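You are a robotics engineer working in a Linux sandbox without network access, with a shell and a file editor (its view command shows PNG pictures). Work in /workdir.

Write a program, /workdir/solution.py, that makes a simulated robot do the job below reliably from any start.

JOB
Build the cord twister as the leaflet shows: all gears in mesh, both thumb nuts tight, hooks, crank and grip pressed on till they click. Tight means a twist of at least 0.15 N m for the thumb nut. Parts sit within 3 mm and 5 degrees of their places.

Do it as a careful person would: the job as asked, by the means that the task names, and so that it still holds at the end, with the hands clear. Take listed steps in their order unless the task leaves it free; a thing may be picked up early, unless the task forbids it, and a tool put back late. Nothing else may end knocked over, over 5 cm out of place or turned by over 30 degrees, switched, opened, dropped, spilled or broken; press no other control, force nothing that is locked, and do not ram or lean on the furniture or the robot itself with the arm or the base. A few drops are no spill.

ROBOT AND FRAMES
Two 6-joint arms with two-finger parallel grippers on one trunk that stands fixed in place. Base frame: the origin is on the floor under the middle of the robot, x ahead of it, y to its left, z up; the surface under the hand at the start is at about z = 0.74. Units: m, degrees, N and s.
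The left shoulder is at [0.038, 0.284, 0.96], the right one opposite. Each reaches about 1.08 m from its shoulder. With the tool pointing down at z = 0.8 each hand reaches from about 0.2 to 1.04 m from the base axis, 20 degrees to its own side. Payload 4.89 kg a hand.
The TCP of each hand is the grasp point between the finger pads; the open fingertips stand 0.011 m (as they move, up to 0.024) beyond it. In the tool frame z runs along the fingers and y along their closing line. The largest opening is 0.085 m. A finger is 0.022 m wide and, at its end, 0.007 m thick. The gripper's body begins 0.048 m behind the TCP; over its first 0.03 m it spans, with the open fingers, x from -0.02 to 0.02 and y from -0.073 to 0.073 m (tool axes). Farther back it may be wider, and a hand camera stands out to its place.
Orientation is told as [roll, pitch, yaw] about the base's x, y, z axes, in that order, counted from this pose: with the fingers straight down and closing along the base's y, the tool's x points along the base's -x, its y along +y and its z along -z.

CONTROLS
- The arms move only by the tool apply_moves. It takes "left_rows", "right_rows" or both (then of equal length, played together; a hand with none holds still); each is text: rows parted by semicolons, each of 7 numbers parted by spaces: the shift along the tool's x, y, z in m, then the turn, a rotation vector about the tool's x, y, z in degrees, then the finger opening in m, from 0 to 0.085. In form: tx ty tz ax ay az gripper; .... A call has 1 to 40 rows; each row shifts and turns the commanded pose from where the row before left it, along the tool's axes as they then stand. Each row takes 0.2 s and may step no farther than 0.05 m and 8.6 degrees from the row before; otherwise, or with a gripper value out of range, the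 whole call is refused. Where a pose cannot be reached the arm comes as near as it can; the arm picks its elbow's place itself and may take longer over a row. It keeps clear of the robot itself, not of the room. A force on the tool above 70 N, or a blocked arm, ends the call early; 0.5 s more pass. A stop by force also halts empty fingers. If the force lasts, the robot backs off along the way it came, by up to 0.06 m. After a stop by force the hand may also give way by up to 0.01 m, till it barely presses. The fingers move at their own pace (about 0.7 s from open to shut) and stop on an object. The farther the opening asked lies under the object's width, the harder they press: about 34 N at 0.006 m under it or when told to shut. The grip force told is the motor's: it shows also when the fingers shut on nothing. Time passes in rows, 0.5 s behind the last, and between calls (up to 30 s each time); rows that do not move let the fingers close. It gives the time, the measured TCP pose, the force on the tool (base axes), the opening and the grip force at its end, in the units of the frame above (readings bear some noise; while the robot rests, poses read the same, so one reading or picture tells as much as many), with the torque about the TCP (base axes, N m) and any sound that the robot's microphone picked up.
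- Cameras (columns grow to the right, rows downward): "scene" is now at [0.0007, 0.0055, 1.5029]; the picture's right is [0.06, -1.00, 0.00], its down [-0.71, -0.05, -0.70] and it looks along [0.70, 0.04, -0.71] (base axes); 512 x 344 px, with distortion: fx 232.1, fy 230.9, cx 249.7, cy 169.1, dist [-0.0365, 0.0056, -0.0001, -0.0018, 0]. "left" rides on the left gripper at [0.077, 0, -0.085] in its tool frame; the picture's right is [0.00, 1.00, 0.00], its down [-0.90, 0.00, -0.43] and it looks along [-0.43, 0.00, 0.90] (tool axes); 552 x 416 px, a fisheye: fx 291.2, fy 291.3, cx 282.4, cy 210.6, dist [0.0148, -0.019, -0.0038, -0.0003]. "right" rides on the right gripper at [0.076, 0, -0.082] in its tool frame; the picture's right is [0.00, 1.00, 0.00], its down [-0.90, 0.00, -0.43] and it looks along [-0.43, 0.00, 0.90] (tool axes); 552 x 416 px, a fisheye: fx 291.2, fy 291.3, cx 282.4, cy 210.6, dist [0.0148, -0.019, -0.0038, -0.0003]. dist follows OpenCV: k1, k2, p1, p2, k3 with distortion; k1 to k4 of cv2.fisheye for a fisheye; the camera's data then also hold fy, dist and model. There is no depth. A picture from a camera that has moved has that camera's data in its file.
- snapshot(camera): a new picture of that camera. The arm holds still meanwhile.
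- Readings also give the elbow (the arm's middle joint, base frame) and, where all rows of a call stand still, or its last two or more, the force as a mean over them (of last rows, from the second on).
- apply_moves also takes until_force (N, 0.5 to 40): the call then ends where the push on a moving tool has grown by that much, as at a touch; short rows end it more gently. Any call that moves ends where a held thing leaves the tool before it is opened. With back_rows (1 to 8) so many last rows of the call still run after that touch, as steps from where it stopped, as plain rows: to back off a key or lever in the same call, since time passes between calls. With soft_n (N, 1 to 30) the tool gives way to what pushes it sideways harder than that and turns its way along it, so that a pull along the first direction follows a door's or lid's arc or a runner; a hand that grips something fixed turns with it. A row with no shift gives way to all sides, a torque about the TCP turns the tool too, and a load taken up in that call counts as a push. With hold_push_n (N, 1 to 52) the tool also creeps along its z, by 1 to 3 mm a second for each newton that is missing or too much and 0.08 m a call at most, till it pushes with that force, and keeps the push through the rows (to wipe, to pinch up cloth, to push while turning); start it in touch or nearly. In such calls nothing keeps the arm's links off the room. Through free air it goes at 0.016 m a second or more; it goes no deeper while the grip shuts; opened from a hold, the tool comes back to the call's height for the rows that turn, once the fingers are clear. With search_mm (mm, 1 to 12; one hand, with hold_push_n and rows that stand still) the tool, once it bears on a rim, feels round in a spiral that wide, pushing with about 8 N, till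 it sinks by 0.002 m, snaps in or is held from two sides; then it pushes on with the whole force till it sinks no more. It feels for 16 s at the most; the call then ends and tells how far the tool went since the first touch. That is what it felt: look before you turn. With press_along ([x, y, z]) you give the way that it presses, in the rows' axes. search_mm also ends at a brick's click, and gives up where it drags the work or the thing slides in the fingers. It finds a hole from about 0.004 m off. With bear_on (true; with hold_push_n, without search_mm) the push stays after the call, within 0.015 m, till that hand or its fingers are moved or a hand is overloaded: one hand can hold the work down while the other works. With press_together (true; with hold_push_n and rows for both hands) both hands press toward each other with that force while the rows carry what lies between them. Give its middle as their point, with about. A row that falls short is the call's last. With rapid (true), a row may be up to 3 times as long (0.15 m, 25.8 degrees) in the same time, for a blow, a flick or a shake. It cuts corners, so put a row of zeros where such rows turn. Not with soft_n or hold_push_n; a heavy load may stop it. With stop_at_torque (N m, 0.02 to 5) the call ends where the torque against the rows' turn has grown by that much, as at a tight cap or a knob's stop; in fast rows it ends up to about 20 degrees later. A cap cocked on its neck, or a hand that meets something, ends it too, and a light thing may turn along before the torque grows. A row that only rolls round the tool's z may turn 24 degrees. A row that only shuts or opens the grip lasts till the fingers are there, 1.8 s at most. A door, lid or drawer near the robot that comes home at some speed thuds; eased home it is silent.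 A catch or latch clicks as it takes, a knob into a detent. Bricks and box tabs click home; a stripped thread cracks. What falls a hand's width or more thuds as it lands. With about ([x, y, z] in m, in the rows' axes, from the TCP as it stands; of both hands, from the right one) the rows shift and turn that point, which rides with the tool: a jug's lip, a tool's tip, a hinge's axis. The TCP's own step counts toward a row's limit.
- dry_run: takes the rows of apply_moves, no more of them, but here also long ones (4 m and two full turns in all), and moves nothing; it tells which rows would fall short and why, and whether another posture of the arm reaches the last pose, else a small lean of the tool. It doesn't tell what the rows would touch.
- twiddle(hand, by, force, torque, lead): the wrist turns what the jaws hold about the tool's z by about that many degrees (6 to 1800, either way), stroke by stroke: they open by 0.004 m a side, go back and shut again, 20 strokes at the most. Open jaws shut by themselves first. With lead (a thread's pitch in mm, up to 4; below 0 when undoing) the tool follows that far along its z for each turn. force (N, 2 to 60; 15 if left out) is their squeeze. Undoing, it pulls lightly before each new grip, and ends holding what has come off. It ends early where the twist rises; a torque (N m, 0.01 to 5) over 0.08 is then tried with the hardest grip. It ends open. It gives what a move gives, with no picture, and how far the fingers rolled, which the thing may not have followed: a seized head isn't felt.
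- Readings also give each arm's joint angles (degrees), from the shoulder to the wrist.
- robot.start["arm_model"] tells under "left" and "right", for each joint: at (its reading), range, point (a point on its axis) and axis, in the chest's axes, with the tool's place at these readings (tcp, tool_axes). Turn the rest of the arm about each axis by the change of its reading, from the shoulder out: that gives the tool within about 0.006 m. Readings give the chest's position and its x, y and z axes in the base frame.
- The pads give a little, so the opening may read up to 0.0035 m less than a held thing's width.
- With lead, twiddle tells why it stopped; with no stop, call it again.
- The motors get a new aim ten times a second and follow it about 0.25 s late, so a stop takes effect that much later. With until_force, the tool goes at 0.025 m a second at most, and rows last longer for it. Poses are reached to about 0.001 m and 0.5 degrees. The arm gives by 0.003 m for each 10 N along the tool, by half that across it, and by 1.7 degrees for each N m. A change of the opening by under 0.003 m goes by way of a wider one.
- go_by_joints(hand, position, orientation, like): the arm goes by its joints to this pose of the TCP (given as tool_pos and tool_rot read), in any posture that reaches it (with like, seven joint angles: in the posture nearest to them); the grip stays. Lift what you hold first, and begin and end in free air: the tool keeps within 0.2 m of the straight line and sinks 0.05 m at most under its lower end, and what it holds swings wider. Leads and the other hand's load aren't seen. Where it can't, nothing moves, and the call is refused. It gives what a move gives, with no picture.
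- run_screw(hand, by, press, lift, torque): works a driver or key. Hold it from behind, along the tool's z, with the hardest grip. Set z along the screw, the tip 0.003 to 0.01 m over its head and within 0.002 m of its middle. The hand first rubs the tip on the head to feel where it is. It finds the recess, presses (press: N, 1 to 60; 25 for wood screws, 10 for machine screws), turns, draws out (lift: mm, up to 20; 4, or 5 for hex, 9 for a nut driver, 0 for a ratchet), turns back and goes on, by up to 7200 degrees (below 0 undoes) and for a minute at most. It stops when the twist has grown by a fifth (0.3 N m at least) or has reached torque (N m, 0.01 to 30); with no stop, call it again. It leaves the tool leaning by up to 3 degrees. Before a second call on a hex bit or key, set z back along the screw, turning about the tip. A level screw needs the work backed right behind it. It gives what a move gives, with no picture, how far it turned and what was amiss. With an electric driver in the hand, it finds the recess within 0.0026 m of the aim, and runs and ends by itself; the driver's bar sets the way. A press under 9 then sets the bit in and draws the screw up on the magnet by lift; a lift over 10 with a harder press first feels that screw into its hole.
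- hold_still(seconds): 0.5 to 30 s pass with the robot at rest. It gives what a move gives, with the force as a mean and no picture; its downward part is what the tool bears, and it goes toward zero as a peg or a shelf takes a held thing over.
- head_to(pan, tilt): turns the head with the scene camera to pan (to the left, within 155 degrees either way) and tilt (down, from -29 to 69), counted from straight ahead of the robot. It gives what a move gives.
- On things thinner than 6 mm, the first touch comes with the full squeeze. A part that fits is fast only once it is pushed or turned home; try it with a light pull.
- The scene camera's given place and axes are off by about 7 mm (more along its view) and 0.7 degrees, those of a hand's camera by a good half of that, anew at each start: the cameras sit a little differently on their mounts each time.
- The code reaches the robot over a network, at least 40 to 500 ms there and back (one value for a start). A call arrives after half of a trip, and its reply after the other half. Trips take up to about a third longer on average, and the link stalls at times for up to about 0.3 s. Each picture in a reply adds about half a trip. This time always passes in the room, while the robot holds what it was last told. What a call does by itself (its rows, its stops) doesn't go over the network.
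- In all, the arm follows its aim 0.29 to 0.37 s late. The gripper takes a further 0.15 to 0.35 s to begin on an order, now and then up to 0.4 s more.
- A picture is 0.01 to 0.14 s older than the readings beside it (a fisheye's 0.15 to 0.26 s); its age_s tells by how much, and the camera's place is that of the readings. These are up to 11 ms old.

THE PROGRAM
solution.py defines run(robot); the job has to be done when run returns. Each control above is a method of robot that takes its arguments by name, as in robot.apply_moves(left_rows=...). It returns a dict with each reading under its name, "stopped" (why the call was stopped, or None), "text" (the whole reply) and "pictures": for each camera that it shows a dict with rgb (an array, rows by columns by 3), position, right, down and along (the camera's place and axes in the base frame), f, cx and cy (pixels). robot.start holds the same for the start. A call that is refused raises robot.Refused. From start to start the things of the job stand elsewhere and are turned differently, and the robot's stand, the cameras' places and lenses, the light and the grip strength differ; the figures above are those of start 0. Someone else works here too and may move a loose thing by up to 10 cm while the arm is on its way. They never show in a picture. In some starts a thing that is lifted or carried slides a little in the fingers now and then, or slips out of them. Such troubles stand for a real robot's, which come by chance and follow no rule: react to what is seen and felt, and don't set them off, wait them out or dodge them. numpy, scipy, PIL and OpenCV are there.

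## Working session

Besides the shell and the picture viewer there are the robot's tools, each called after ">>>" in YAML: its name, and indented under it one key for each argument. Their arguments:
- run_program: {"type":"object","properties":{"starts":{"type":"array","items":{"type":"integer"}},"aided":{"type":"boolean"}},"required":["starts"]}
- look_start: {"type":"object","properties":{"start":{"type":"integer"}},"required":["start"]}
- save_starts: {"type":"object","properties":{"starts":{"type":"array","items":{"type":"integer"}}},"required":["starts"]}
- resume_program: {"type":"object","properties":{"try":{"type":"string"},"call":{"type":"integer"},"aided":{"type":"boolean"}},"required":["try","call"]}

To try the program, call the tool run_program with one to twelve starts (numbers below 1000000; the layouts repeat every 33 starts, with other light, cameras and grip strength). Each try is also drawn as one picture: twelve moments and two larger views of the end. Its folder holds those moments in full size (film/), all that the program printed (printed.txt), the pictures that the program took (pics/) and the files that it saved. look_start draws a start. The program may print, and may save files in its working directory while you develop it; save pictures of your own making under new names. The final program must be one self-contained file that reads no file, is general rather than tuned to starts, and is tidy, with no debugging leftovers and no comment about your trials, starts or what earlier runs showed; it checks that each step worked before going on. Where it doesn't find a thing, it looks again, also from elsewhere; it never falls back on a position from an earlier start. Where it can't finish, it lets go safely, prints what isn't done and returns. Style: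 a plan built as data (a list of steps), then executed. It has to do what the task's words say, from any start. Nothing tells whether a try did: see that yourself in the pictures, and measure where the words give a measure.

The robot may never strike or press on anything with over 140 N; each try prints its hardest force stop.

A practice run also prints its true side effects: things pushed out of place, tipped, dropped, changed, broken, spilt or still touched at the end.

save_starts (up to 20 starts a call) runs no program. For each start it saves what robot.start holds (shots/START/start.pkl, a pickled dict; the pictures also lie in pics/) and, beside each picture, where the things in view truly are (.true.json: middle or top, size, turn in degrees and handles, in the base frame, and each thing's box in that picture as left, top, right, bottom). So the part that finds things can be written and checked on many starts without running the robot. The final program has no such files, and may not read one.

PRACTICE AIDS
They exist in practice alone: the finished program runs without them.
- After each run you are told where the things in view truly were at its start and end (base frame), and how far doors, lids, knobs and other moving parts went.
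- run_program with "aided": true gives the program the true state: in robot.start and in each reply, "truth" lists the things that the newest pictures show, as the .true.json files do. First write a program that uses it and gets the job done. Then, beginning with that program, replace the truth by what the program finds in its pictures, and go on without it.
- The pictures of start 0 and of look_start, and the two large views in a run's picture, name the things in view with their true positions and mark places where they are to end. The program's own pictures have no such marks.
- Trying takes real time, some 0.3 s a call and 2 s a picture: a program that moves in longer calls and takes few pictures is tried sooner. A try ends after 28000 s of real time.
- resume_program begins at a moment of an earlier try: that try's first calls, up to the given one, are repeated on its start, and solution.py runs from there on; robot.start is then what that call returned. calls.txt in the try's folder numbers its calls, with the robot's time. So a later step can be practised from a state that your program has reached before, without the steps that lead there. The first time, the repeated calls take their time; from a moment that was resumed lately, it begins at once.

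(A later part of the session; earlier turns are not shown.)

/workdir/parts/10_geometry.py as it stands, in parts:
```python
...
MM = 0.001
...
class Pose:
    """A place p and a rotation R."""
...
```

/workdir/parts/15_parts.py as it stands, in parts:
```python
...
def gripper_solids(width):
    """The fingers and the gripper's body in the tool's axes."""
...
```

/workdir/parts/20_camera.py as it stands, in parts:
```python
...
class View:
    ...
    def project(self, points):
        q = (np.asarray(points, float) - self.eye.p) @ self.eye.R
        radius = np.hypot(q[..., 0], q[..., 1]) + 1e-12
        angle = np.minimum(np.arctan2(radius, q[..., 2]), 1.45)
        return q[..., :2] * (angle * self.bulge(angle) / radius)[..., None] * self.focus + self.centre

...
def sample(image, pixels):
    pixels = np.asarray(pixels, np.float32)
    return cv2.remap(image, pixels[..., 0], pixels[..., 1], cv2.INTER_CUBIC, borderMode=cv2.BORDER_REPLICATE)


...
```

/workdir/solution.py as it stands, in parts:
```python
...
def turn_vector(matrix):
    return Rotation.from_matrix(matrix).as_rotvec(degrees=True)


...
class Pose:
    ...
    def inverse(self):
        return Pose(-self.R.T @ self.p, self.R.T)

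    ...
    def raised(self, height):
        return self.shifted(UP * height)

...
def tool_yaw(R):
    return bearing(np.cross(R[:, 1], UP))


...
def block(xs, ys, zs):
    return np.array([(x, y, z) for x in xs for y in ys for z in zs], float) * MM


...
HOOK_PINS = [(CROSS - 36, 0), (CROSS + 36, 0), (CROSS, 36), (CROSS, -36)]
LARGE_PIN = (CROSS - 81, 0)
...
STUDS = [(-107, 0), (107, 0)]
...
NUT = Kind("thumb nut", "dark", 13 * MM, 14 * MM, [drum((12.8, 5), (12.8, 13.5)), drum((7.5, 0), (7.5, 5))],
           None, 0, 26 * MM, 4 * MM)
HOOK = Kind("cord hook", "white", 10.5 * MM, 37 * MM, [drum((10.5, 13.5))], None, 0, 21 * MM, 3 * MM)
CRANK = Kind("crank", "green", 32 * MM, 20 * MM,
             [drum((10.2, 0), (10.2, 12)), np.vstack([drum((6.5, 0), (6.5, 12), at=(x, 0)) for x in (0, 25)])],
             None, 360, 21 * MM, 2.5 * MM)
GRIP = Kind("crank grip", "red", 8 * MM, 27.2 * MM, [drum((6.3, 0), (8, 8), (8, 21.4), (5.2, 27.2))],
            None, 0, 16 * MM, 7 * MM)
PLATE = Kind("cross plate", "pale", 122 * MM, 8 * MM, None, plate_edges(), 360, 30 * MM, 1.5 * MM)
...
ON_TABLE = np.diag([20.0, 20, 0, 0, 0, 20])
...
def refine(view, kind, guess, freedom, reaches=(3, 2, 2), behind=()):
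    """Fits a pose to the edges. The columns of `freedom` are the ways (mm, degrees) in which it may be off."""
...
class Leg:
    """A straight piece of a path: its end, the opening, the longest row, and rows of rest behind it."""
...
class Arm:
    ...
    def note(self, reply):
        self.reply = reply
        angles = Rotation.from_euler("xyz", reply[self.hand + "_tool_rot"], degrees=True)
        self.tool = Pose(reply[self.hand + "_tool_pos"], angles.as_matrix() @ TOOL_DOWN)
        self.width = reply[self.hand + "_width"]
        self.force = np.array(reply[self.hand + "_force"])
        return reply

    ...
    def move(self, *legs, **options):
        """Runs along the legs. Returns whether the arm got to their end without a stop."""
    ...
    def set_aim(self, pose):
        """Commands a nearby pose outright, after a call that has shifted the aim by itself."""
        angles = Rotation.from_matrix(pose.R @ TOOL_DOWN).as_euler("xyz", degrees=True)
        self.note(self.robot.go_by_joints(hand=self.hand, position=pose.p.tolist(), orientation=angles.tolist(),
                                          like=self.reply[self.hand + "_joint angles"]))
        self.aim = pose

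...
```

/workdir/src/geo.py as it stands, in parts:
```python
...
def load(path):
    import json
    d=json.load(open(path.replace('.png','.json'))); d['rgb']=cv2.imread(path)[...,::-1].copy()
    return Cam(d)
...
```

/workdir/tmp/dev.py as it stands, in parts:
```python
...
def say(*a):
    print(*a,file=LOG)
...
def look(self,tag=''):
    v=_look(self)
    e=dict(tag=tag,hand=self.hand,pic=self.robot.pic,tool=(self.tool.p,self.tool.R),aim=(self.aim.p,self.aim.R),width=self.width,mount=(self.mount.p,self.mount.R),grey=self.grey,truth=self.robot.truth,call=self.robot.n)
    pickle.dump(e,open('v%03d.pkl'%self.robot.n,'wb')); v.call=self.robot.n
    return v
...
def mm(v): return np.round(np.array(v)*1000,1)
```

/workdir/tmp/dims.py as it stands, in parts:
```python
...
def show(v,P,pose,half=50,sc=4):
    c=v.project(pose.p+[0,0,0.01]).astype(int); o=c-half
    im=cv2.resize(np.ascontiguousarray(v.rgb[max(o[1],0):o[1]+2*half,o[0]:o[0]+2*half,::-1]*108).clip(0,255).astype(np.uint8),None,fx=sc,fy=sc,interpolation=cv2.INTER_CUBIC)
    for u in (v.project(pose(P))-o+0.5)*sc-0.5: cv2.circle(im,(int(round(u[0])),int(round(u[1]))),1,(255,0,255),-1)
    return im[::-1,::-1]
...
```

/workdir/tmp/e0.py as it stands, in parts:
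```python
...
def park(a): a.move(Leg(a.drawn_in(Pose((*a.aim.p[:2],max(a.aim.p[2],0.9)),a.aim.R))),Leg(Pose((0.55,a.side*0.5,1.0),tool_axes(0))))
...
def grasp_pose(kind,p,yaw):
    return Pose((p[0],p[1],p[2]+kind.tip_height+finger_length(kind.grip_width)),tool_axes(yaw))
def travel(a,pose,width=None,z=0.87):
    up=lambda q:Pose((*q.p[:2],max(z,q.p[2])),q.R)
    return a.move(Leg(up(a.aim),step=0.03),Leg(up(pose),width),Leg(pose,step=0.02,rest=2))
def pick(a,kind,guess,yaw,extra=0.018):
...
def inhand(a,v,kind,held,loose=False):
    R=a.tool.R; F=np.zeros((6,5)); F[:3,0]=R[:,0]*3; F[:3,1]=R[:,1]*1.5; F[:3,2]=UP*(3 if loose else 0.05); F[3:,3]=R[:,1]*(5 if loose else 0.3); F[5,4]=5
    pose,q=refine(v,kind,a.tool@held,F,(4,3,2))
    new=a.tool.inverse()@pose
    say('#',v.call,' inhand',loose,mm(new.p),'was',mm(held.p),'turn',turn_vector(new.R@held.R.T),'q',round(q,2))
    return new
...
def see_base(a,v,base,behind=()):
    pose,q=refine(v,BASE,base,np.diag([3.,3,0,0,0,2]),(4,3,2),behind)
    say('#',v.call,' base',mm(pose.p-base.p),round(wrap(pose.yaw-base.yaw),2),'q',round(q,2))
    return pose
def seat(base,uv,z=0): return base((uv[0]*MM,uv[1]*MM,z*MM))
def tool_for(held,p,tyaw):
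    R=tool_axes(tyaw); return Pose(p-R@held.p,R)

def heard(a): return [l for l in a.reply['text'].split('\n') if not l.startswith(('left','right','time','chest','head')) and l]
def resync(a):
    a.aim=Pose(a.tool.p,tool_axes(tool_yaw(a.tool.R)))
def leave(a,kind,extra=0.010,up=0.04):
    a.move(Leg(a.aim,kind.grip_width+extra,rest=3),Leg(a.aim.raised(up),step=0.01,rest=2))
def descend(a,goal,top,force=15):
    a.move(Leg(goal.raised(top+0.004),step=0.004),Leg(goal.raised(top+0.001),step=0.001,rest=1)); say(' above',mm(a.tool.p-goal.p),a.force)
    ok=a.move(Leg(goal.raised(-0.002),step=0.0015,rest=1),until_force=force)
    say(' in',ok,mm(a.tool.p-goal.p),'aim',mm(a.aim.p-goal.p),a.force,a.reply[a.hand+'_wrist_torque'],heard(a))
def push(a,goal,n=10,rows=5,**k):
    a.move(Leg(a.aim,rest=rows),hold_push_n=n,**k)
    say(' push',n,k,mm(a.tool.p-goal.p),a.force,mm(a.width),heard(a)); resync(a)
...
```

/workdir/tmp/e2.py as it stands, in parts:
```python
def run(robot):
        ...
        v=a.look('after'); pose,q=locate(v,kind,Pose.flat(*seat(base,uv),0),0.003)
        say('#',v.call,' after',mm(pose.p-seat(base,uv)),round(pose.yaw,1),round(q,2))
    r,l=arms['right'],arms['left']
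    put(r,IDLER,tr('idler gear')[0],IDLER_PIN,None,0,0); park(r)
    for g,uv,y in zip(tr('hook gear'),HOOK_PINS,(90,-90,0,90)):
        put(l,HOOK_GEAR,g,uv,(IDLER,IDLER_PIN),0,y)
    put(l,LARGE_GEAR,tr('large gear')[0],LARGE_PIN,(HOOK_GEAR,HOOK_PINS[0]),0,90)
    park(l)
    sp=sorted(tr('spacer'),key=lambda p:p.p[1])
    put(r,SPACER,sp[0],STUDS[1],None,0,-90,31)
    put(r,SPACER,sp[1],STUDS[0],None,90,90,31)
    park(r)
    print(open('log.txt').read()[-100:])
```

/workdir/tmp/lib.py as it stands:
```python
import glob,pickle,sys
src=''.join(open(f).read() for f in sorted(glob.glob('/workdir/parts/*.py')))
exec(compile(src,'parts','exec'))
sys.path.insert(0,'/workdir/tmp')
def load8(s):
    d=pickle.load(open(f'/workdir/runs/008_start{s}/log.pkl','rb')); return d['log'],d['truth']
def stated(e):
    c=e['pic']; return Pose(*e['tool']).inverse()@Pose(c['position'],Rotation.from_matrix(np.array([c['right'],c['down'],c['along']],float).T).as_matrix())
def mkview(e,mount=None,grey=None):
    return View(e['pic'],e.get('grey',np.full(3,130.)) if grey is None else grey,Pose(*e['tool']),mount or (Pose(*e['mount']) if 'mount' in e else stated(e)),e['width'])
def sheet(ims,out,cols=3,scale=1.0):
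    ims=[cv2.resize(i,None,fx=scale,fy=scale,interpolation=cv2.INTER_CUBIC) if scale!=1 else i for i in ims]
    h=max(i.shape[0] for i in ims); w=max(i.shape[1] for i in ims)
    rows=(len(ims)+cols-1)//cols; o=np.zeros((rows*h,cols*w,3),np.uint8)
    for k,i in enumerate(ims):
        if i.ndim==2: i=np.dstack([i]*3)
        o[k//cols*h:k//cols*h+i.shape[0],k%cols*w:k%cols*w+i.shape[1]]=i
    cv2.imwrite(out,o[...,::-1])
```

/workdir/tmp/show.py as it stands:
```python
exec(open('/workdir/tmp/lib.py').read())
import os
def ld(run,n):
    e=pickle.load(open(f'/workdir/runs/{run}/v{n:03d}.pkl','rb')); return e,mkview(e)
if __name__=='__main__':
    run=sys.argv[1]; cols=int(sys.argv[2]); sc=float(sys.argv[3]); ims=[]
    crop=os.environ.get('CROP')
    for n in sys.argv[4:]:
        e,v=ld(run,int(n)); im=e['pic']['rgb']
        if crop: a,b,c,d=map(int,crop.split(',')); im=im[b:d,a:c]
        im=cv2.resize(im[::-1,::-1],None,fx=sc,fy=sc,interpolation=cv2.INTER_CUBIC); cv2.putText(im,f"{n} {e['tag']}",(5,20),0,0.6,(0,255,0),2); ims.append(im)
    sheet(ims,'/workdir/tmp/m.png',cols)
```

View /workdir/tmp/m.png

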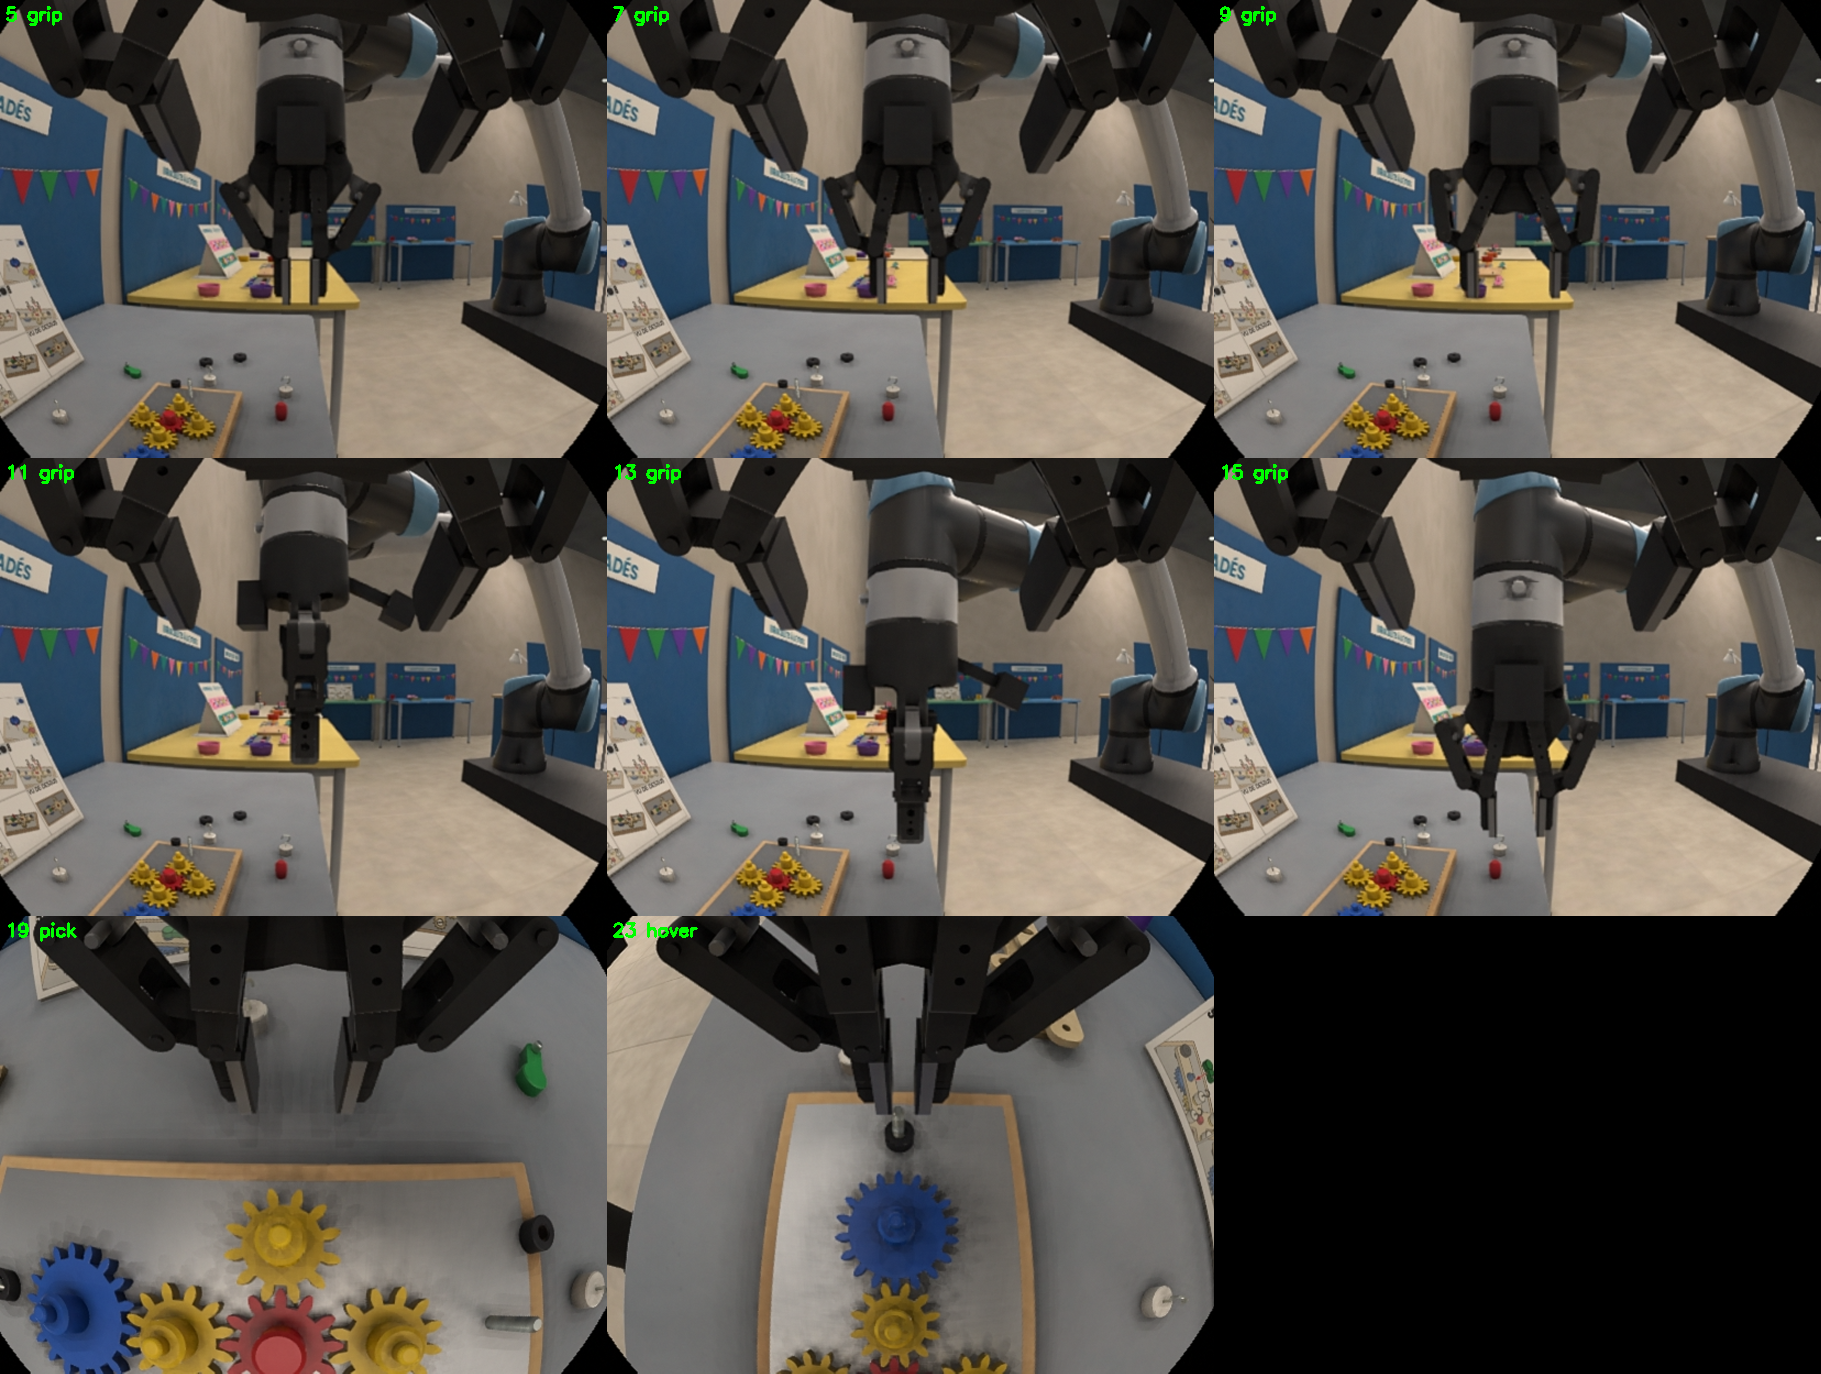

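```bash
cd /workdir && cat > tmp/a10.py <<'E'
exec(open('/workdir/tmp/show.py').read().split("if __name__")[0])
P=pickle.load(open('/workdir/runs/011_start0/poses.pkl','rb')); ims=[]
for k,(n,p,R,w) in enumerate(P):
    if k in (2,4,5): continue
    e,v=ld('011_start0',n); tool=Pose(p,R); S=5
    a=np.arange(-80,80,1/S) if k!=3 else np.arange(-70,110,1/S); z=np.arange(-150,35,1/S); A,Z=np.meshgrid(a,z)
    pts=np.stack([A*0-8,A,Z],-1) if k!=3 else np.stack([A,A*0,Z],-1)
    im=sample(v.rgb,v.project(tool(pts*MM))); im=(np.clip(im,0,1)**0.55*255).astype(np.uint8).copy()
    for g in range(-150,111,10):
        c=(255,0,0) if g%50==0 else (0,160,255)
        for h in range(-150,41,10): cv2.circle(im,(int((g-a[0])*S),int((h-z[0])*S)),2 if (g%50==0 and h%50==0) else 1,c,-1)
    for s in gripper_solids(w):
        q=s/MM; q=q[:,[1 if k!=3 else 0,2]]
        cv2.polylines(im,[cv2.convexHull(((q-[a[0],z[0]])*S).astype(np.int32))],True,(0,255,0),1)
    ims.append(im); print(w)
sheet(ims,'/workdir/tmp/m.png',3,0.74)
E
python3 tmp/a10.py
```

```text
0.0155
0.0336
0.0335
```

View /workdir/tmp/m.png

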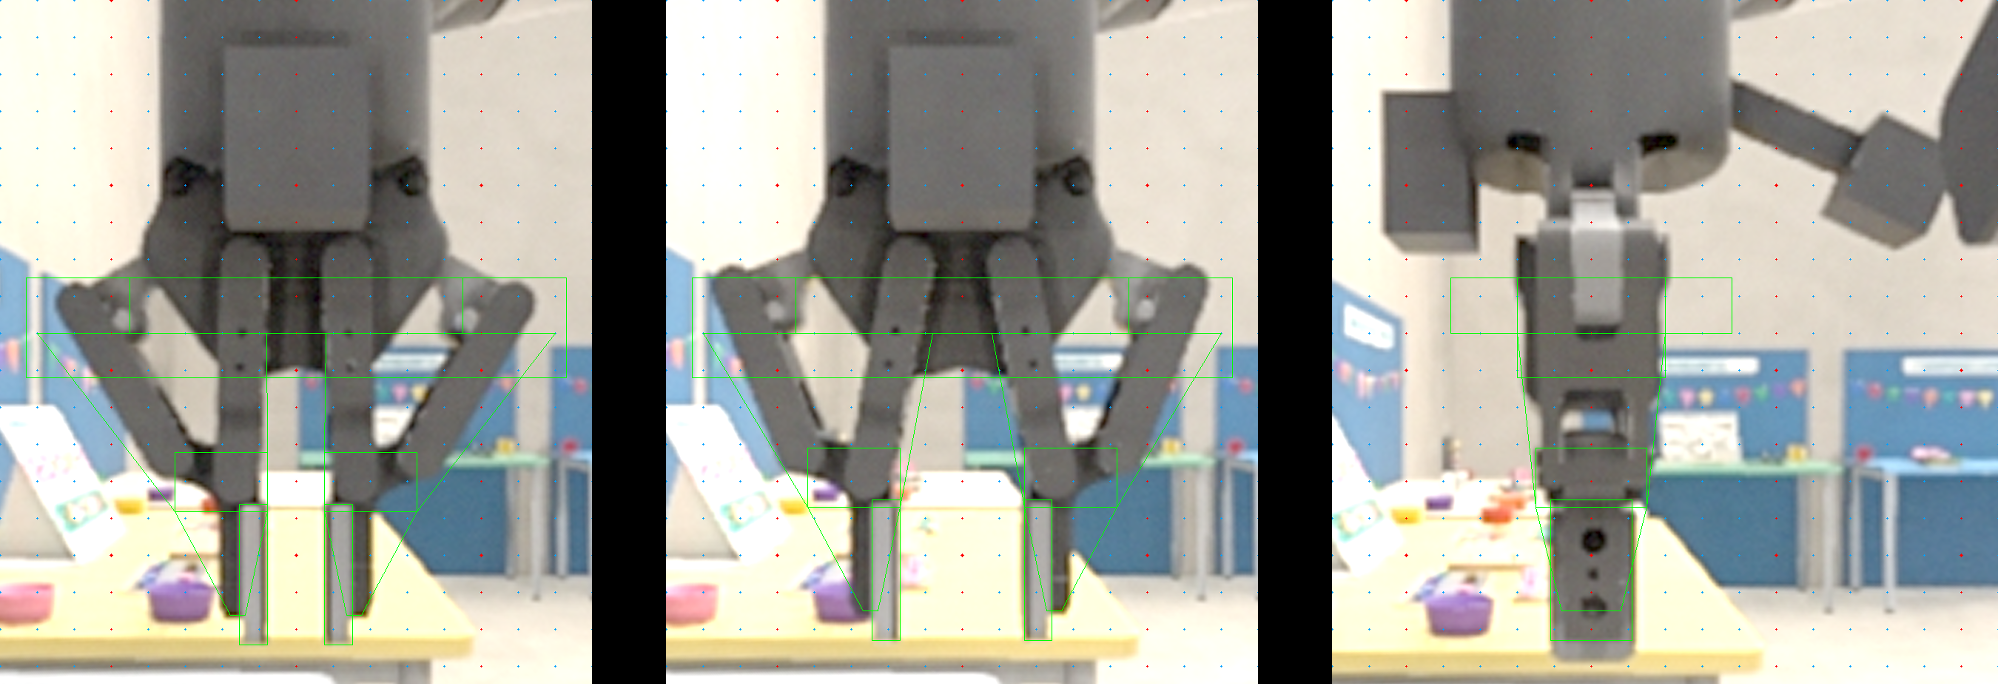

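```bash
cd /workdir && python3 - <<'E'
s=open('tmp/e2.py').read()
s=s.replace("sp=sorted(tr('spacer')","r.set_aim(r.aim); sp=sorted(tr('spacer')").replace("STUDS[0],None,90,90,31)","STUDS[0],None,0,90,31)")
s=s.replace("    print(open('log.txt').read()[-100:])\n",'''    # plate
    a=l; a.set_aim(a.aim); guess=tr('cross plate')[0]; guess.p[2]=0.756; kind=PLATE; base=B['left']
    gp=lambda pose:grasp_pose(kind,pose((-0.007,0,0)),pose.yaw+180)
    travel(a,gp(guess).raised(0.03),0.048); v=a.look('plate'); pose,q=refine(v,kind,guess,ON_TABLE,(6,4,3,2)); say('#',v.call,'plate',mm(pose.p-guess.p),pose.yaw,q)
    g=gp(pose); ok=a.move(Leg(g.raised(0.012),step=0.01),Leg(g,step=0.003,rest=1),until_force=6); say(' down',ok,mm(a.tool.p-g.p))
    a.move(Leg(a.aim,0.02,rest=3)); say(' shut',mm(a.width),a.force,a.reply['left_grasp_force']); held=a.tool.inverse()@pose
    target=lambda b:b@Pose((0,0,0.0095))
    travel(a,(target(base)@held.inverse()).raised(0.03))
    for k in range(2):
        v=a.look('hover'); R=a.tool.R; F=np.zeros((6,6)); F[:3,0]=R[:,0]*3; F[:3,1]=R[:,1]*2; F[2,2]=1; F[3:,3]=R[:,1]*2; F[5,4]=2; F[3:,5]=R[:,0]*0.3
        pose,q=refine(v,kind,a.tool@held,F,(5,4,3,2)); new=a.tool.inverse()@pose; say('#',v.call,'inhand',mm(new.p),mm(held.p),turn_vector(new.R@held.R.T),q); held=new
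        own=[pose(block((-121,121),(-15,15),(0,8))),pose(block((10,40),(-52,52),(0,8)))]
        base=see_base(a,v,base,own); goal=target(base)@held.inverse()
        a.move(Leg(goal.raised(0.026),step=0.002,rest=2))
    descend(a,goal,0.0217); say(turn_vector(a.tool.R@goal.R.T))
    if a.tool.p[2]-goal.p[2]>0.0015: a.look('stuck'); push(a,goal,10,search_mm=3)
    a.look('in'); leave(a,kind,up=0.05); v=a.look('after'); pose,q=refine(v,kind,target(base),np.diag([2.,2,3,2,2,1]),(4,3,2)); say('#',v.call,'after',mm(pose.p-target(base).p),pose.tilt,q)
    park(l); a=r; a.set_aim(a.aim)
    def bring(kind,guess,uv,z,top,yaw0,yaw1,off=(0,0)):
        held=pick(a,kind,guess,yaw0); base=B['right']
        travel(a,tool_for(held,seat(base,uv,z+top+8),yaw1))
        v=a.look('hover'); held=inhand(a,v,kind,held); base=B['right']=see_base(a,v,base)
        goal=tool_for(held,seat(base,uv,z),yaw1); descend(a,goal,top*MM,8); return goal
    for nut,uv,yaw in zip(tr('thumb nut'),STUDS,(90,-90)):
        goal=bring(NUT,nut,uv,17.5,13.7,0,yaw); a.look('nut')
        for k in range(5):
            a.note(robot.twiddle(hand='right',by=1800,force=15,torque=0.25,lead=1.0)); say(' twiddle',mm(a.tool.p-goal.p),round(tool_yaw(a.tool.R)),mm(a.width),a.reply['time_s'],heard(a),a.reply['stopped'])
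            a.look('nut')
            if a.tool.p[2]-goal.p[2]<0.001 or a.reply['stopped']: break
        resync(a); a.opening=a.width; leave(a,NUT,up=0.05); a.set_aim(a.aim); a.look('after')
    def press(kind,guess,uv,z,top,yaw0,yaw1):
        goal=bring(kind,guess,uv,z,top,yaw0,yaw1)
        push(a,goal,10,search_mm=3)
        for n in (20,30,45):
            if a.tool.p[2]-goal.p[2]>0.0005 or n==20: push(a,goal,n)
        a.look('in'); leave(a,kind,0.007,up=0.05); a.set_aim(a.aim); a.look('after')
    hooks=sorted(tr('cord hook'),key=lambda p:p.p[1])
    for h,uv,yaw in zip(hooks[:2],HOOK_PINS[:2],(-90,-90)): press(HOOK,h,uv,22.7,7.3,0,yaw)
    c=tr('crank')[0]; c=Pose(c((-0.0107,0,0)),c.R)
    press(CRANK,c,LARGE_PIN,22.7,7.3,c.yaw,-90)
    press(GRIP,tr('crank grip')[0],(LARGE_PIN[0]+25,0),34.7,7.5,0,-90)
    park(r); print('done')
''')
open('tmp/e4.py','w').write(s)
E
cat parts/*.py tmp/dev.py tmp/e0.py tmp/e4.py > solution.py; python3 -c "import solution" ; rm -f log.txt
```

```text
(no output)
```

>>> run_program:
  starts: [0]
  aided: true

```text
start 0: the program ran to its end; ended at 744 s after 227 calls; force stops 0; side effects: none; picture: runs/012_start0/film.png
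truly, at the start (base frame, m): twister base middle [0.778, -0.05, 0.766], turned -90.0 degrees; idler gear middle [0.625, -0.071, 0.751], turned -89.0 degrees; large gear middle [0.764, 0.203, 0.755], turned -148.0 degrees; hook gear middle [0.679, 0.322, 0.755], turned -61.0 degrees; hook gear middle [0.651, 0.41, 0.755], turned 126.0 degrees; hook gear middle [0.642, 0.251, 0.755], turned 79.0 degrees; hook gear middle [0.76, 0.35, 0.755], turned -83.0 degrees; spacer middle [0.877, -0.082, 0.745], turned -123.0 degrees; spacer middle [0.824, -0.404, 0.745], turned 31.0 degrees; cross plate middle [0.912, 0.259, 0.76], turned -94.0 degrees; thumb nut middle [0.736, -0.347, 0.747], turned 175.0 degrees; thumb nut middle [0.796, -0.313, 0.747], turned -22.0 degrees; cord hook middle [0.745, 0.127, 0.759], turned 96.0 degrees; cord hook middle [0.642, -0.216, 0.759], turned -179.0 degrees; cord hook middle [0.77, -0.243, 0.759], turned 151.0 degrees; crank middle [0.917, -0.239, 0.75], turned -26.0 degrees
truly, at the end (base frame, m): twister base middle [0.775, -0.051, 0.766], turned -91.0 degrees; idler gear middle [0.775, -0.076, 0.773], turned -90.0 degrees; large gear middle [0.776, 0.005, 0.777], turned -53.0 degrees; hook gear middle [0.775, -0.04, 0.777], turned 46.0 degrees; hook gear middle [0.774, -0.112, 0.777], turned 44.0 degrees; hook gear middle [0.811, -0.076, 0.777], turned 73.0 degrees; hook gear middle [0.739, -0.075, 0.777], turned 12.0 degrees; cross plate middle [0.776, -0.05, 0.775], turned -91.0 degrees; thumb nut middle [0.777, 0.056, 0.79], turned 143.0 degrees; thumb nut middle [0.774, -0.158, 0.786], turned -134.0 degrees; cord hook middle [0.745, 0.127, 0.759], turned 96.0 degrees; cord hook middle [0.774, -0.112, 0.804], turned 92.0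 degrees; cord hook middle [0.945, -0.052, 0.759], turned 150.0 degrees; cord hook middle [0.775, -0.04, 0.804], turned 64.0 degrees; crank middle [0.776, -0.006, 0.795], turned -92.0 degrees; crank grip middle [0.775, -0.02, 0.81], turned 77.0 degrees
done
```

```bash
cd /workdir; grep -n "push\|after" runs/012_start0/log.txt | head -12 | cut -c1-100; sed -n '/plate/,$p' runs/012_start0/log.txt | sed 's/the commanded pose now lies.*//; s/the force on the tool changed by as much as was asked/FORCE/' | cut -c1-420
```

```text
10:# 35  after [ 0.4 -0.2  0. ] 1.3 0.95
19:# 47  after [0.1 0.3 0. ] 14.2 0.93
28:# 58  after [-0.   0.1  0. ] 13.8 0.88
37:# 69  after [ 1.  -0.1  0. ] 13.7 0.91
46: push 10 {'search_mm': 3} [-0.1  0.4  0. ] [0.1 0.3 2. ] 15.8 ['the left tool went since the firs
47:# 82  after [-0.1  0.6  0. ] 13.6 0.95
56:# 93  after [-0.   0.2  0. ] 10.5 0.98
64:# 106  after [-0.4 -0.6  0. ] 0.9 0.87
72:# 117  after [0.4 0.5 0. ] -10.1 0.88
83:# 133 after [ 0.2 -0.  -0.1] 0.6899247297248475 0.6770186335403726
110: push 10 {'search_mm': 3} [-2.7 -1.3  0.7] [-0.4 -0.6  1.4] 20.7 ['the right tool went since the
111: push 20 {} [-2.2 -0.9  0.4] [-5.5 -2.3 18.9] 20.7 []
# 121 plate [ 0.4 -0.   0. ] -93.97973689178238 0.9755555555555555
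 down True [-0.9  0.8  0.8]
 shut 30.1 [-0.8 -0.3  0. ] 31.2
# 125 inhand [ 8.1  0.2 24.8] [ 7.7 -1.  25.9] [ 0.14 -0.12  0.01] 0.8134556574923547
# 125  base [-0.1  0.   0. ] 0.02 q 0.98
# 127 inhand [ 8.1  0.2 24.8] [ 8.1  0.2 24.8] [ 0.06 -0.11 -0.  ] 0.8251533742331288
# 127  base [ 0.3 -0.   0. ] -0.0 q 1.0
 above [-0.2 -0.4 23.2] [-0.2  0.5 -0.9]
 in True [-0.1 -0.   1.2] aim [ 0.  0. -2.] [0.6 0.7 6.2] [0.06, -0.01, -0.01] []
[ 0.13 -0.39  0.09]
# 133 after [ 0.2 -0.  -0.1] 0.6899247297248475 0.6770186335403726
# 137 pick thumb nut found [-0.1  0.6  0. ] -174.6 q 0.81
 down True [ 0.   1.1 -0.1] [ 0.  -0.4  0.4]
 shut [ 0.   0.3 -0.2] 26.2 32.8 [0.  0.8 0.3]
# 141  inhand False [-0.2  0.1 27.6] was [-0.   0.  27.6] turn [ 0.    0.02 -3.68] q 0.91
# 141  base [-0.1  0.1  0. ] -0.07 q 0.92
 above [ 0.  -0.8 15.1] [-0.1  0.2  0.3]
 in False [ 1.  -0.5 12.2] aim [ 0.   0.  12.2] [-0.1 -0.7  0.4] [0.0, 0.02, -0.03] ["stopped in row 7 (right hand): FORCE; 
 twiddle [ 0.2  0.6 10.7] -130 39.4 379.8 ['fingers rolled: 1120.0', 'strokes: 7'] None
 twiddle [-0.1  0.9 13.7] -44 0.0 409.3 ['fingers rolled: 78.0', 'strokes: 2', 'stopped: the grip shut on nothing'] the grip shut on nothing
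# 153 pick thumb nut found [0.2 0.1 0. ] -8.2 q 0.88
 down True [ 0.2  0.8 -0.2] [ 0.1 -1.   0.2]
 shut [0.3 0.8 0. ] 25.9 32.9 [-0.3  0.4  2.2]
# 157  inhand False [ 0.1  0.1 27.8] was [ 0.3  0.  27.8] turn [-0.    0.09  2.67] q 0.92
# 157  base [0.7 0.5 0. ] -0.26 q 0.92
 above [-0.3  0.3 14.4] [ 0.7 -0.1  0.1]
 in False [-0.2 -0.1  5.8] aim [0.  0.  5.8] [ 0.3 -1.2  0.9] [0.0, 0.1, 0.0] ["stopped in row 11 (right hand): FORCE; 
 twiddle [-0.5  1.   4.3] -139 38.9 498.8 ['fingers rolled: 950.0', 'strokes: 6'] None
 twiddle [-0.6  0.2  2.9] -139 38.9 564.6 ['fingers rolled: 900.0', 'strokes: 6'] None
 twiddle [-1.6  0.1  2.9] -60 38.9 602.4 ['fingers rolled: 302.0', 'strokes: 4', 'stopped: the twist at the wrist rose to the torque asked for'] the twist at the wrist rose to the torque asked for
# 171 pick cord hook found [0.5 0.4 0. ] 149.1 q 0.95
 down True [-1.5  1.  -0. ] [-0.1 -0.3 -0.2]
 shut [-1.5  1.  -0. ] 20.7 33.1 [0.5 0.6 0.1]
# 175  inhand False [-1.6 -1.1 27. ] was [-1.5  0.  27. ] turn [ 0.   -0.02 -0.05] q 0.39
# 175  base [-1. -0.  0.] -0.54 q 1.0
 above [-0.5  0.5  9. ] [0.3 0.  0.4]
 in True [-0.9  0.2  0.5] aim [ 0.  0. -2.] [-1.9 -1.   7.5] [-0.06, 0.03, 0.01] ['heard: snap']
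 push 10 {'search_mm': 3} [-2.7 -1.3  0.7] [-0.4 -0.6  1.4] 20.7 ['the right tool went since the first touch: [-0.0019, -0.0014, 0.0002]', 'stopped in row 6 (right hand): it sank and bears again, or is held from two sides; the commanded pose is now the measured one']
 push 20 {} [-2.2 -0.9  0.4] [-5.5 -2.3 18.9] 20.7 []
# 185 pick cord hook found [-0.6  0.1  0. ] -179.4 q 0.96
 down True [-0.1 -0.   0.6] [0.  0.  0.2]
 shut [-0.1 -0.   0.5] 20.9 32.6 [0.1 0.7 0.4]
# 189  inhand False [-0.4 -0.  27.5] was [-0.   0.  27.5] turn [ 0.   -0.04 -0.03] q 0.5
# 189  base [-1.1 -1.   0. ] 0.09 q 0.92
 above [ 0.  -0.2  8.6] [-0.3  0.6  0.8]
 in True [ 0.3 -0.2  0.4] aim [ 0.  0. -2.] [-1.9 -0.7  5.8] [-0.03, 0.08, 0.01] ['heard: snap']
 push 10 {'search_mm': 3} [-1.4 -1.2  0.7] [ 1.3 -0.4  1.6] 20.9 ['the right tool went since the first touch: [-0.0014, -0.0009, 0.0002]', 'stopped in row 6 (right hand): it sank and bears again, or is held from two sides; the commanded pose is now the measured one']
 push 20 {} [-1.  -0.9  0.4] [-4.7 -2.2 20.2] 20.9 []
# 199 pick crank found [0.3 0.2 0. ] -25.7 q 0.88
 down True [-0.4  0.4 -1. ] [0.4 0.5 0.7]
 shut [-0.4  0.3 -1. ] 21.1 32.8 [-0.7 -0.8  0. ]
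# 203  inhand False [-0.9  0.1 25.5] was [-0.5  0.  25.5] turn [ 0.   -0.03 -0.09] q 0.87
# 203  base [-0.  -0.3  0. ] -0.22 q 1.0
 above [-0.1  0.2  7.6] [-0.2 -0.3  0.2]
 in True [-0.2 -0.   0.6] aim [ 0.  0. -2.] [-1.9  1.3  4.7] [-0.04, 0.06, 0.01] ['heard: snap']
 push 10 {'search_mm': 3} [-1.7 -1.7  0.9] [-0.4  1.4  0.6] 21.1 ['the right tool went since the first touch: [-0.0019, -0.0015, 0.0003]', 'stopped in row 6 (right hand): it sank and bears again, or is held from two sides; the commanded pose is now the measured one']
 push 20 {} [-1.5 -1.5  0.5] [-4.9 -2.2 17.4] 21.1 []
 push 30 {} [-1.5 -0.8 -3.3] [-7.5 -2.9 25.3] 21.1 []
# 214 pick crank grip found [-0.4  0.2  0. ] 161.8 q 0.94
 down True [-0.1 -0.3 -0.7] [ 0.4  0.4 -0.1]
 shut [-0.2  0.8 -0.5] 16.6 20.9 [ 0.5  0.1 -0.3]
# 218  inhand False [-0.6  0.  30.8] was [-0.2  0.  30.8] turn [ 0.   -0.02  0.06] q 0.76
# 218  base [-1.4 -0.4  0. ] 0.15 q 1.0
 above [-0.1 -0.9  8.1] [0.1 0.1 0.1]
 in True [ 0.2 -0.6  0.1] aim [ 0.  0. -2.] [-0.2  0.2  4.8] [0.0, 0.0, -0.02] ['heard: snap']
 push 10 {'search_mm': 3} [-0.3  0.6 -1.5] [ 0.9 -0.9  1.2] 16.6 ['the right tool went since the first touch: [-0.0005, 0.001, -0.0016]', 'stopped in row 6 (right hand): it sank and bears again, or is held from two sides; the commanded pose is now the measured one']
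 push 20 {} [-0.5  0.3 -4.9] [-3.  -1.6 17.7] 16.6 []
```

```bash
cd /workdir && ls runs/012_start0/v*.pkl | sed 's/.*v//; s/.pkl//' | tr '\n' ' '; python3 tmp/show.py 012_start0 4 0.9 121 127 133 141 144 146 151 169 171 175 183 189 203 212 218 226
```

```text
003 004 006 008 010 012 015 016 018 020 022 024 026 030 033 035 038 042 045 047 049 053 056 058 060 064 067 069 071 075 079 082 084 088 091 093 097 101 104 106 108 112 115 117 121 125 127 131 133 137 141 144 146 148 151 153 157 160 162 164 166 169 171 175 180 183 185 189 194 197 199 203 209 212 214 218 223 226 
```

View /workdir/tmp/m.png

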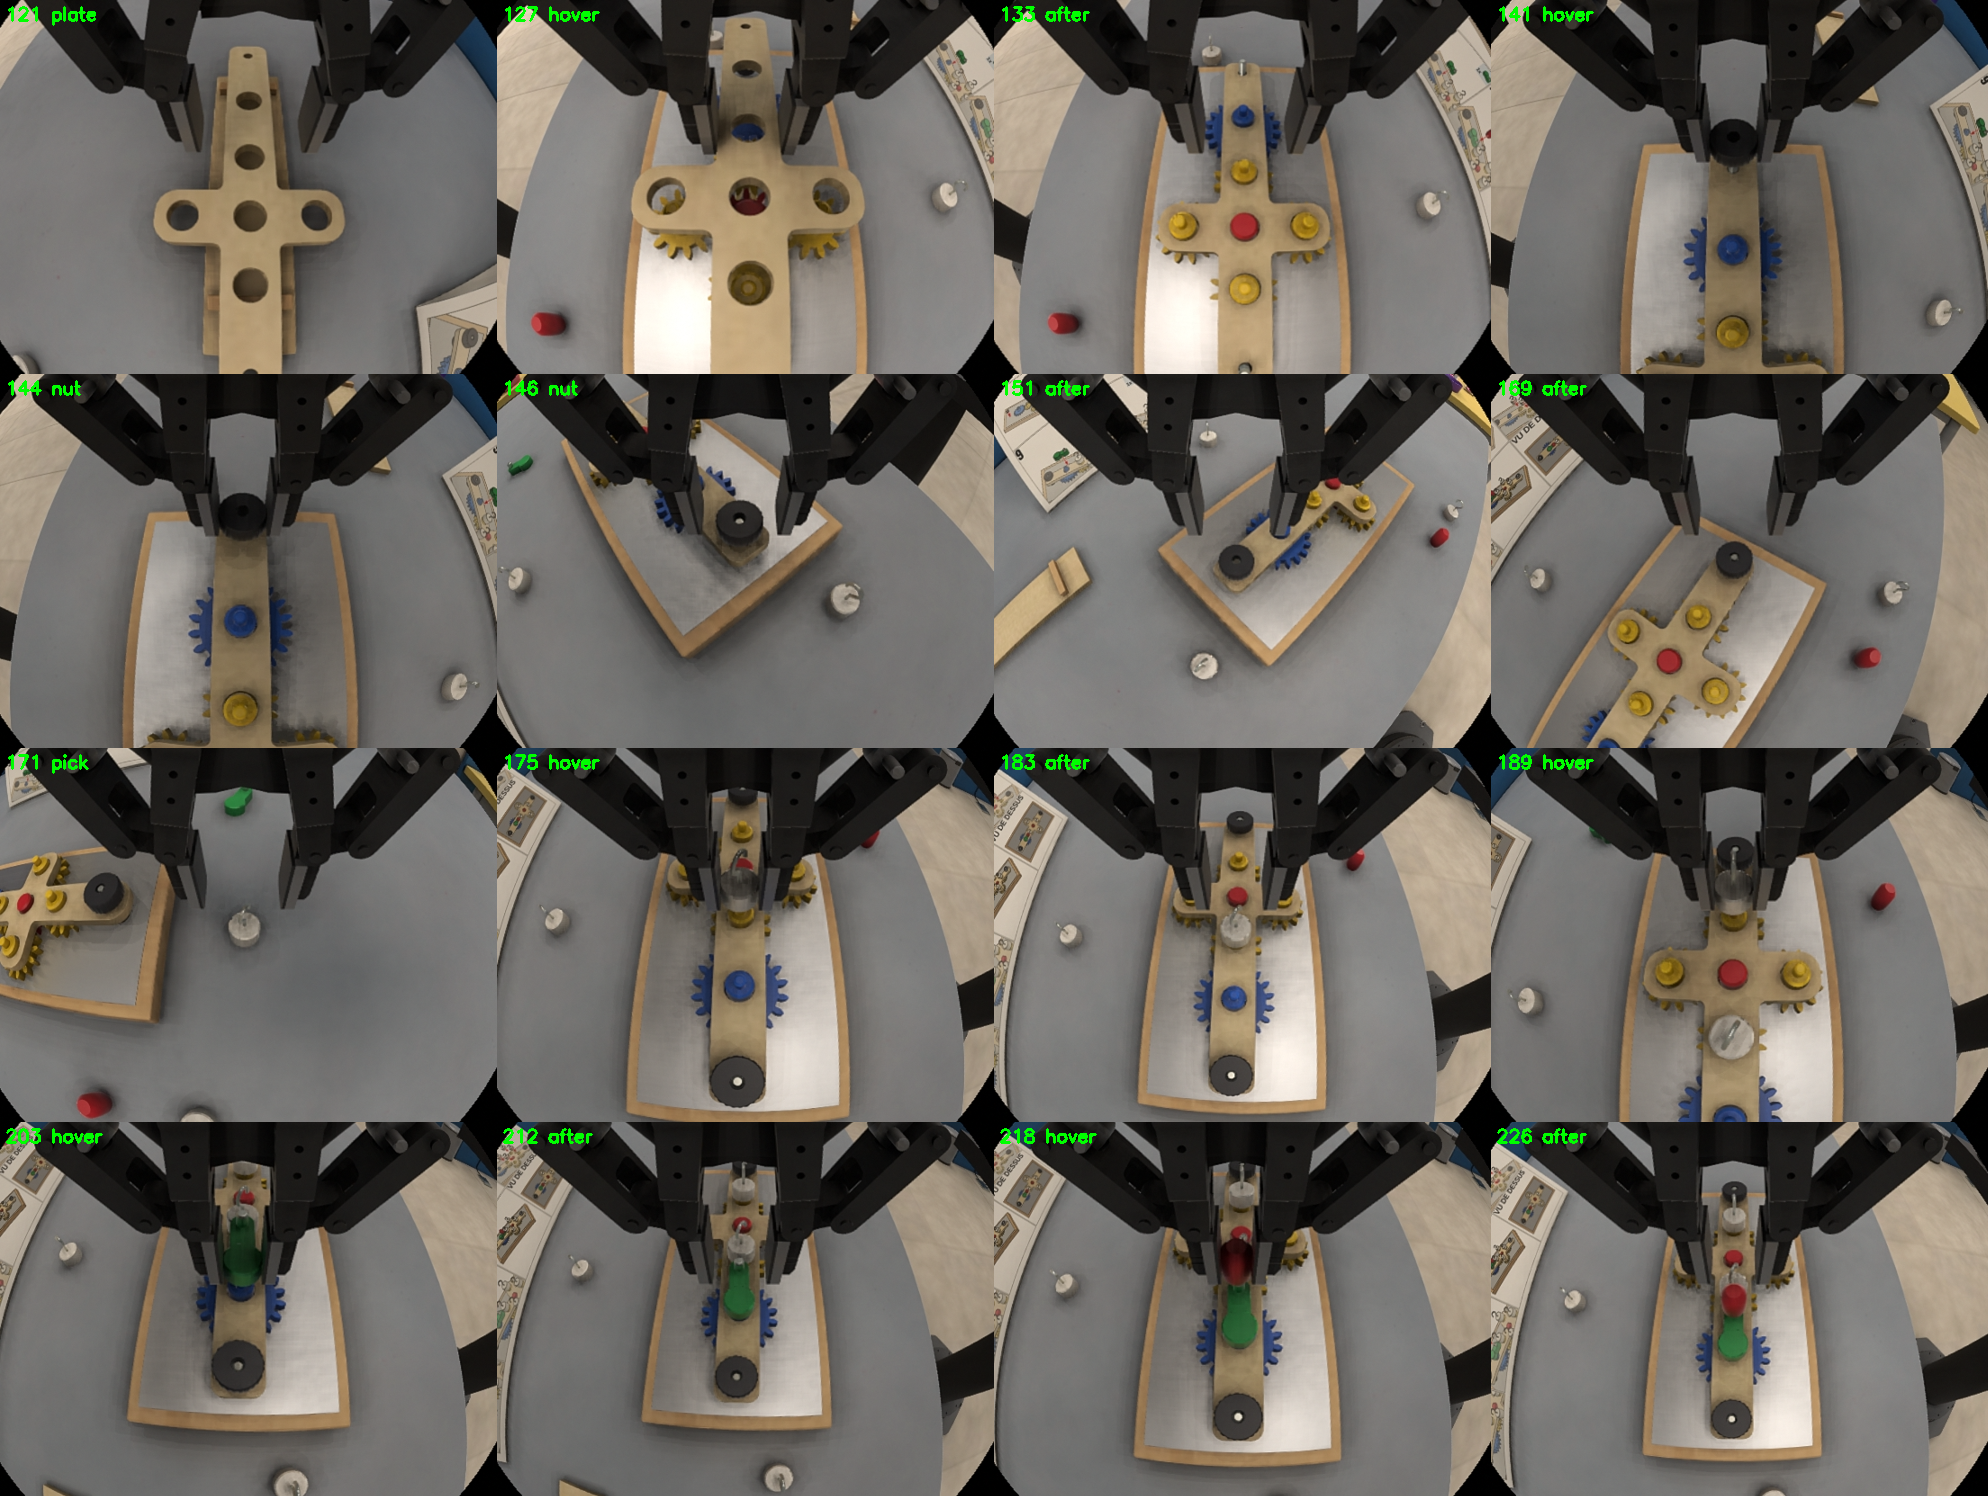

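```bash
cd /workdir && sed -n '/^#165 /,/^#170/p' runs/012_start0/texts.txt | grep -v "grasp_f\|^$" | cut -c1-250; sed -n '165,170p' runs/012_start0/calls.txt; CROP=200,130,370,300 python3 tmp/show.py 012_start0 4 2.8 171 175 183 189 141 203 218 101
```

```text
#165 twiddle {'hand': 'right', 'by': 1800, 'force': 15, 'torque': 0.25, 'lead': 1.0}
time_s: 602.4
right_tool_pos: [0.7763, -0.1563, 0.81]
right_tool_rot: [-0.8, -0.1, -59.8]
right_force: [0.6, 0.3, 0.7]
right_mean force: [-0.3, 0.06, 0.12]
right_wrist_torque: [0.01, -0.03, 0.01]
right_width: 0.0389
fingers rolled: 302.0
strokes: 4
stopped: the twist at the wrist rose to the torque asked for
#167 apply_moves {'right_rows': 12}
time_s: 605.9
right_tool_pos: [0.7769, -0.1561, 0.8596]
right_tool_rot: [-0.8, -0.1, -59.8]
right_force: [0.3, -0.1, -1.0]
right_mean force: [-0.21, 0.17, -0.15]
right_wrist_torque: [0.02, 0.04, -0.02]
right_width: 0.0363
#168 go_by_joints {'hand': 'right', 'position': [0.7763, -0.1563, 0.8600000000000001], 'orientation': [0.0, 0.0, -59.80139635343572], 'like': [10.2, 44.5, 0.0, 69.7, 113.4, 90.4, 70.0]}
time_s: 606.9
right_tool_pos: [0.7765, -0.1562, 0.86]
right_tool_rot: [-0.1, 0.1, -59.8]
right_force: [-0.8, -0.1, -0.4]
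right_wrist_torque: [0.0, 0.01, 0.0]
right_width: 0.0363
#170 apply_moves {'right_rows': 14}
165 602.4 s twiddle
166 602.6 s snapshot
167 605.9 s apply_moves
168 606.9 s go_by_joints
169 607.0 s snapshot
170 610.7 s apply_moves
```

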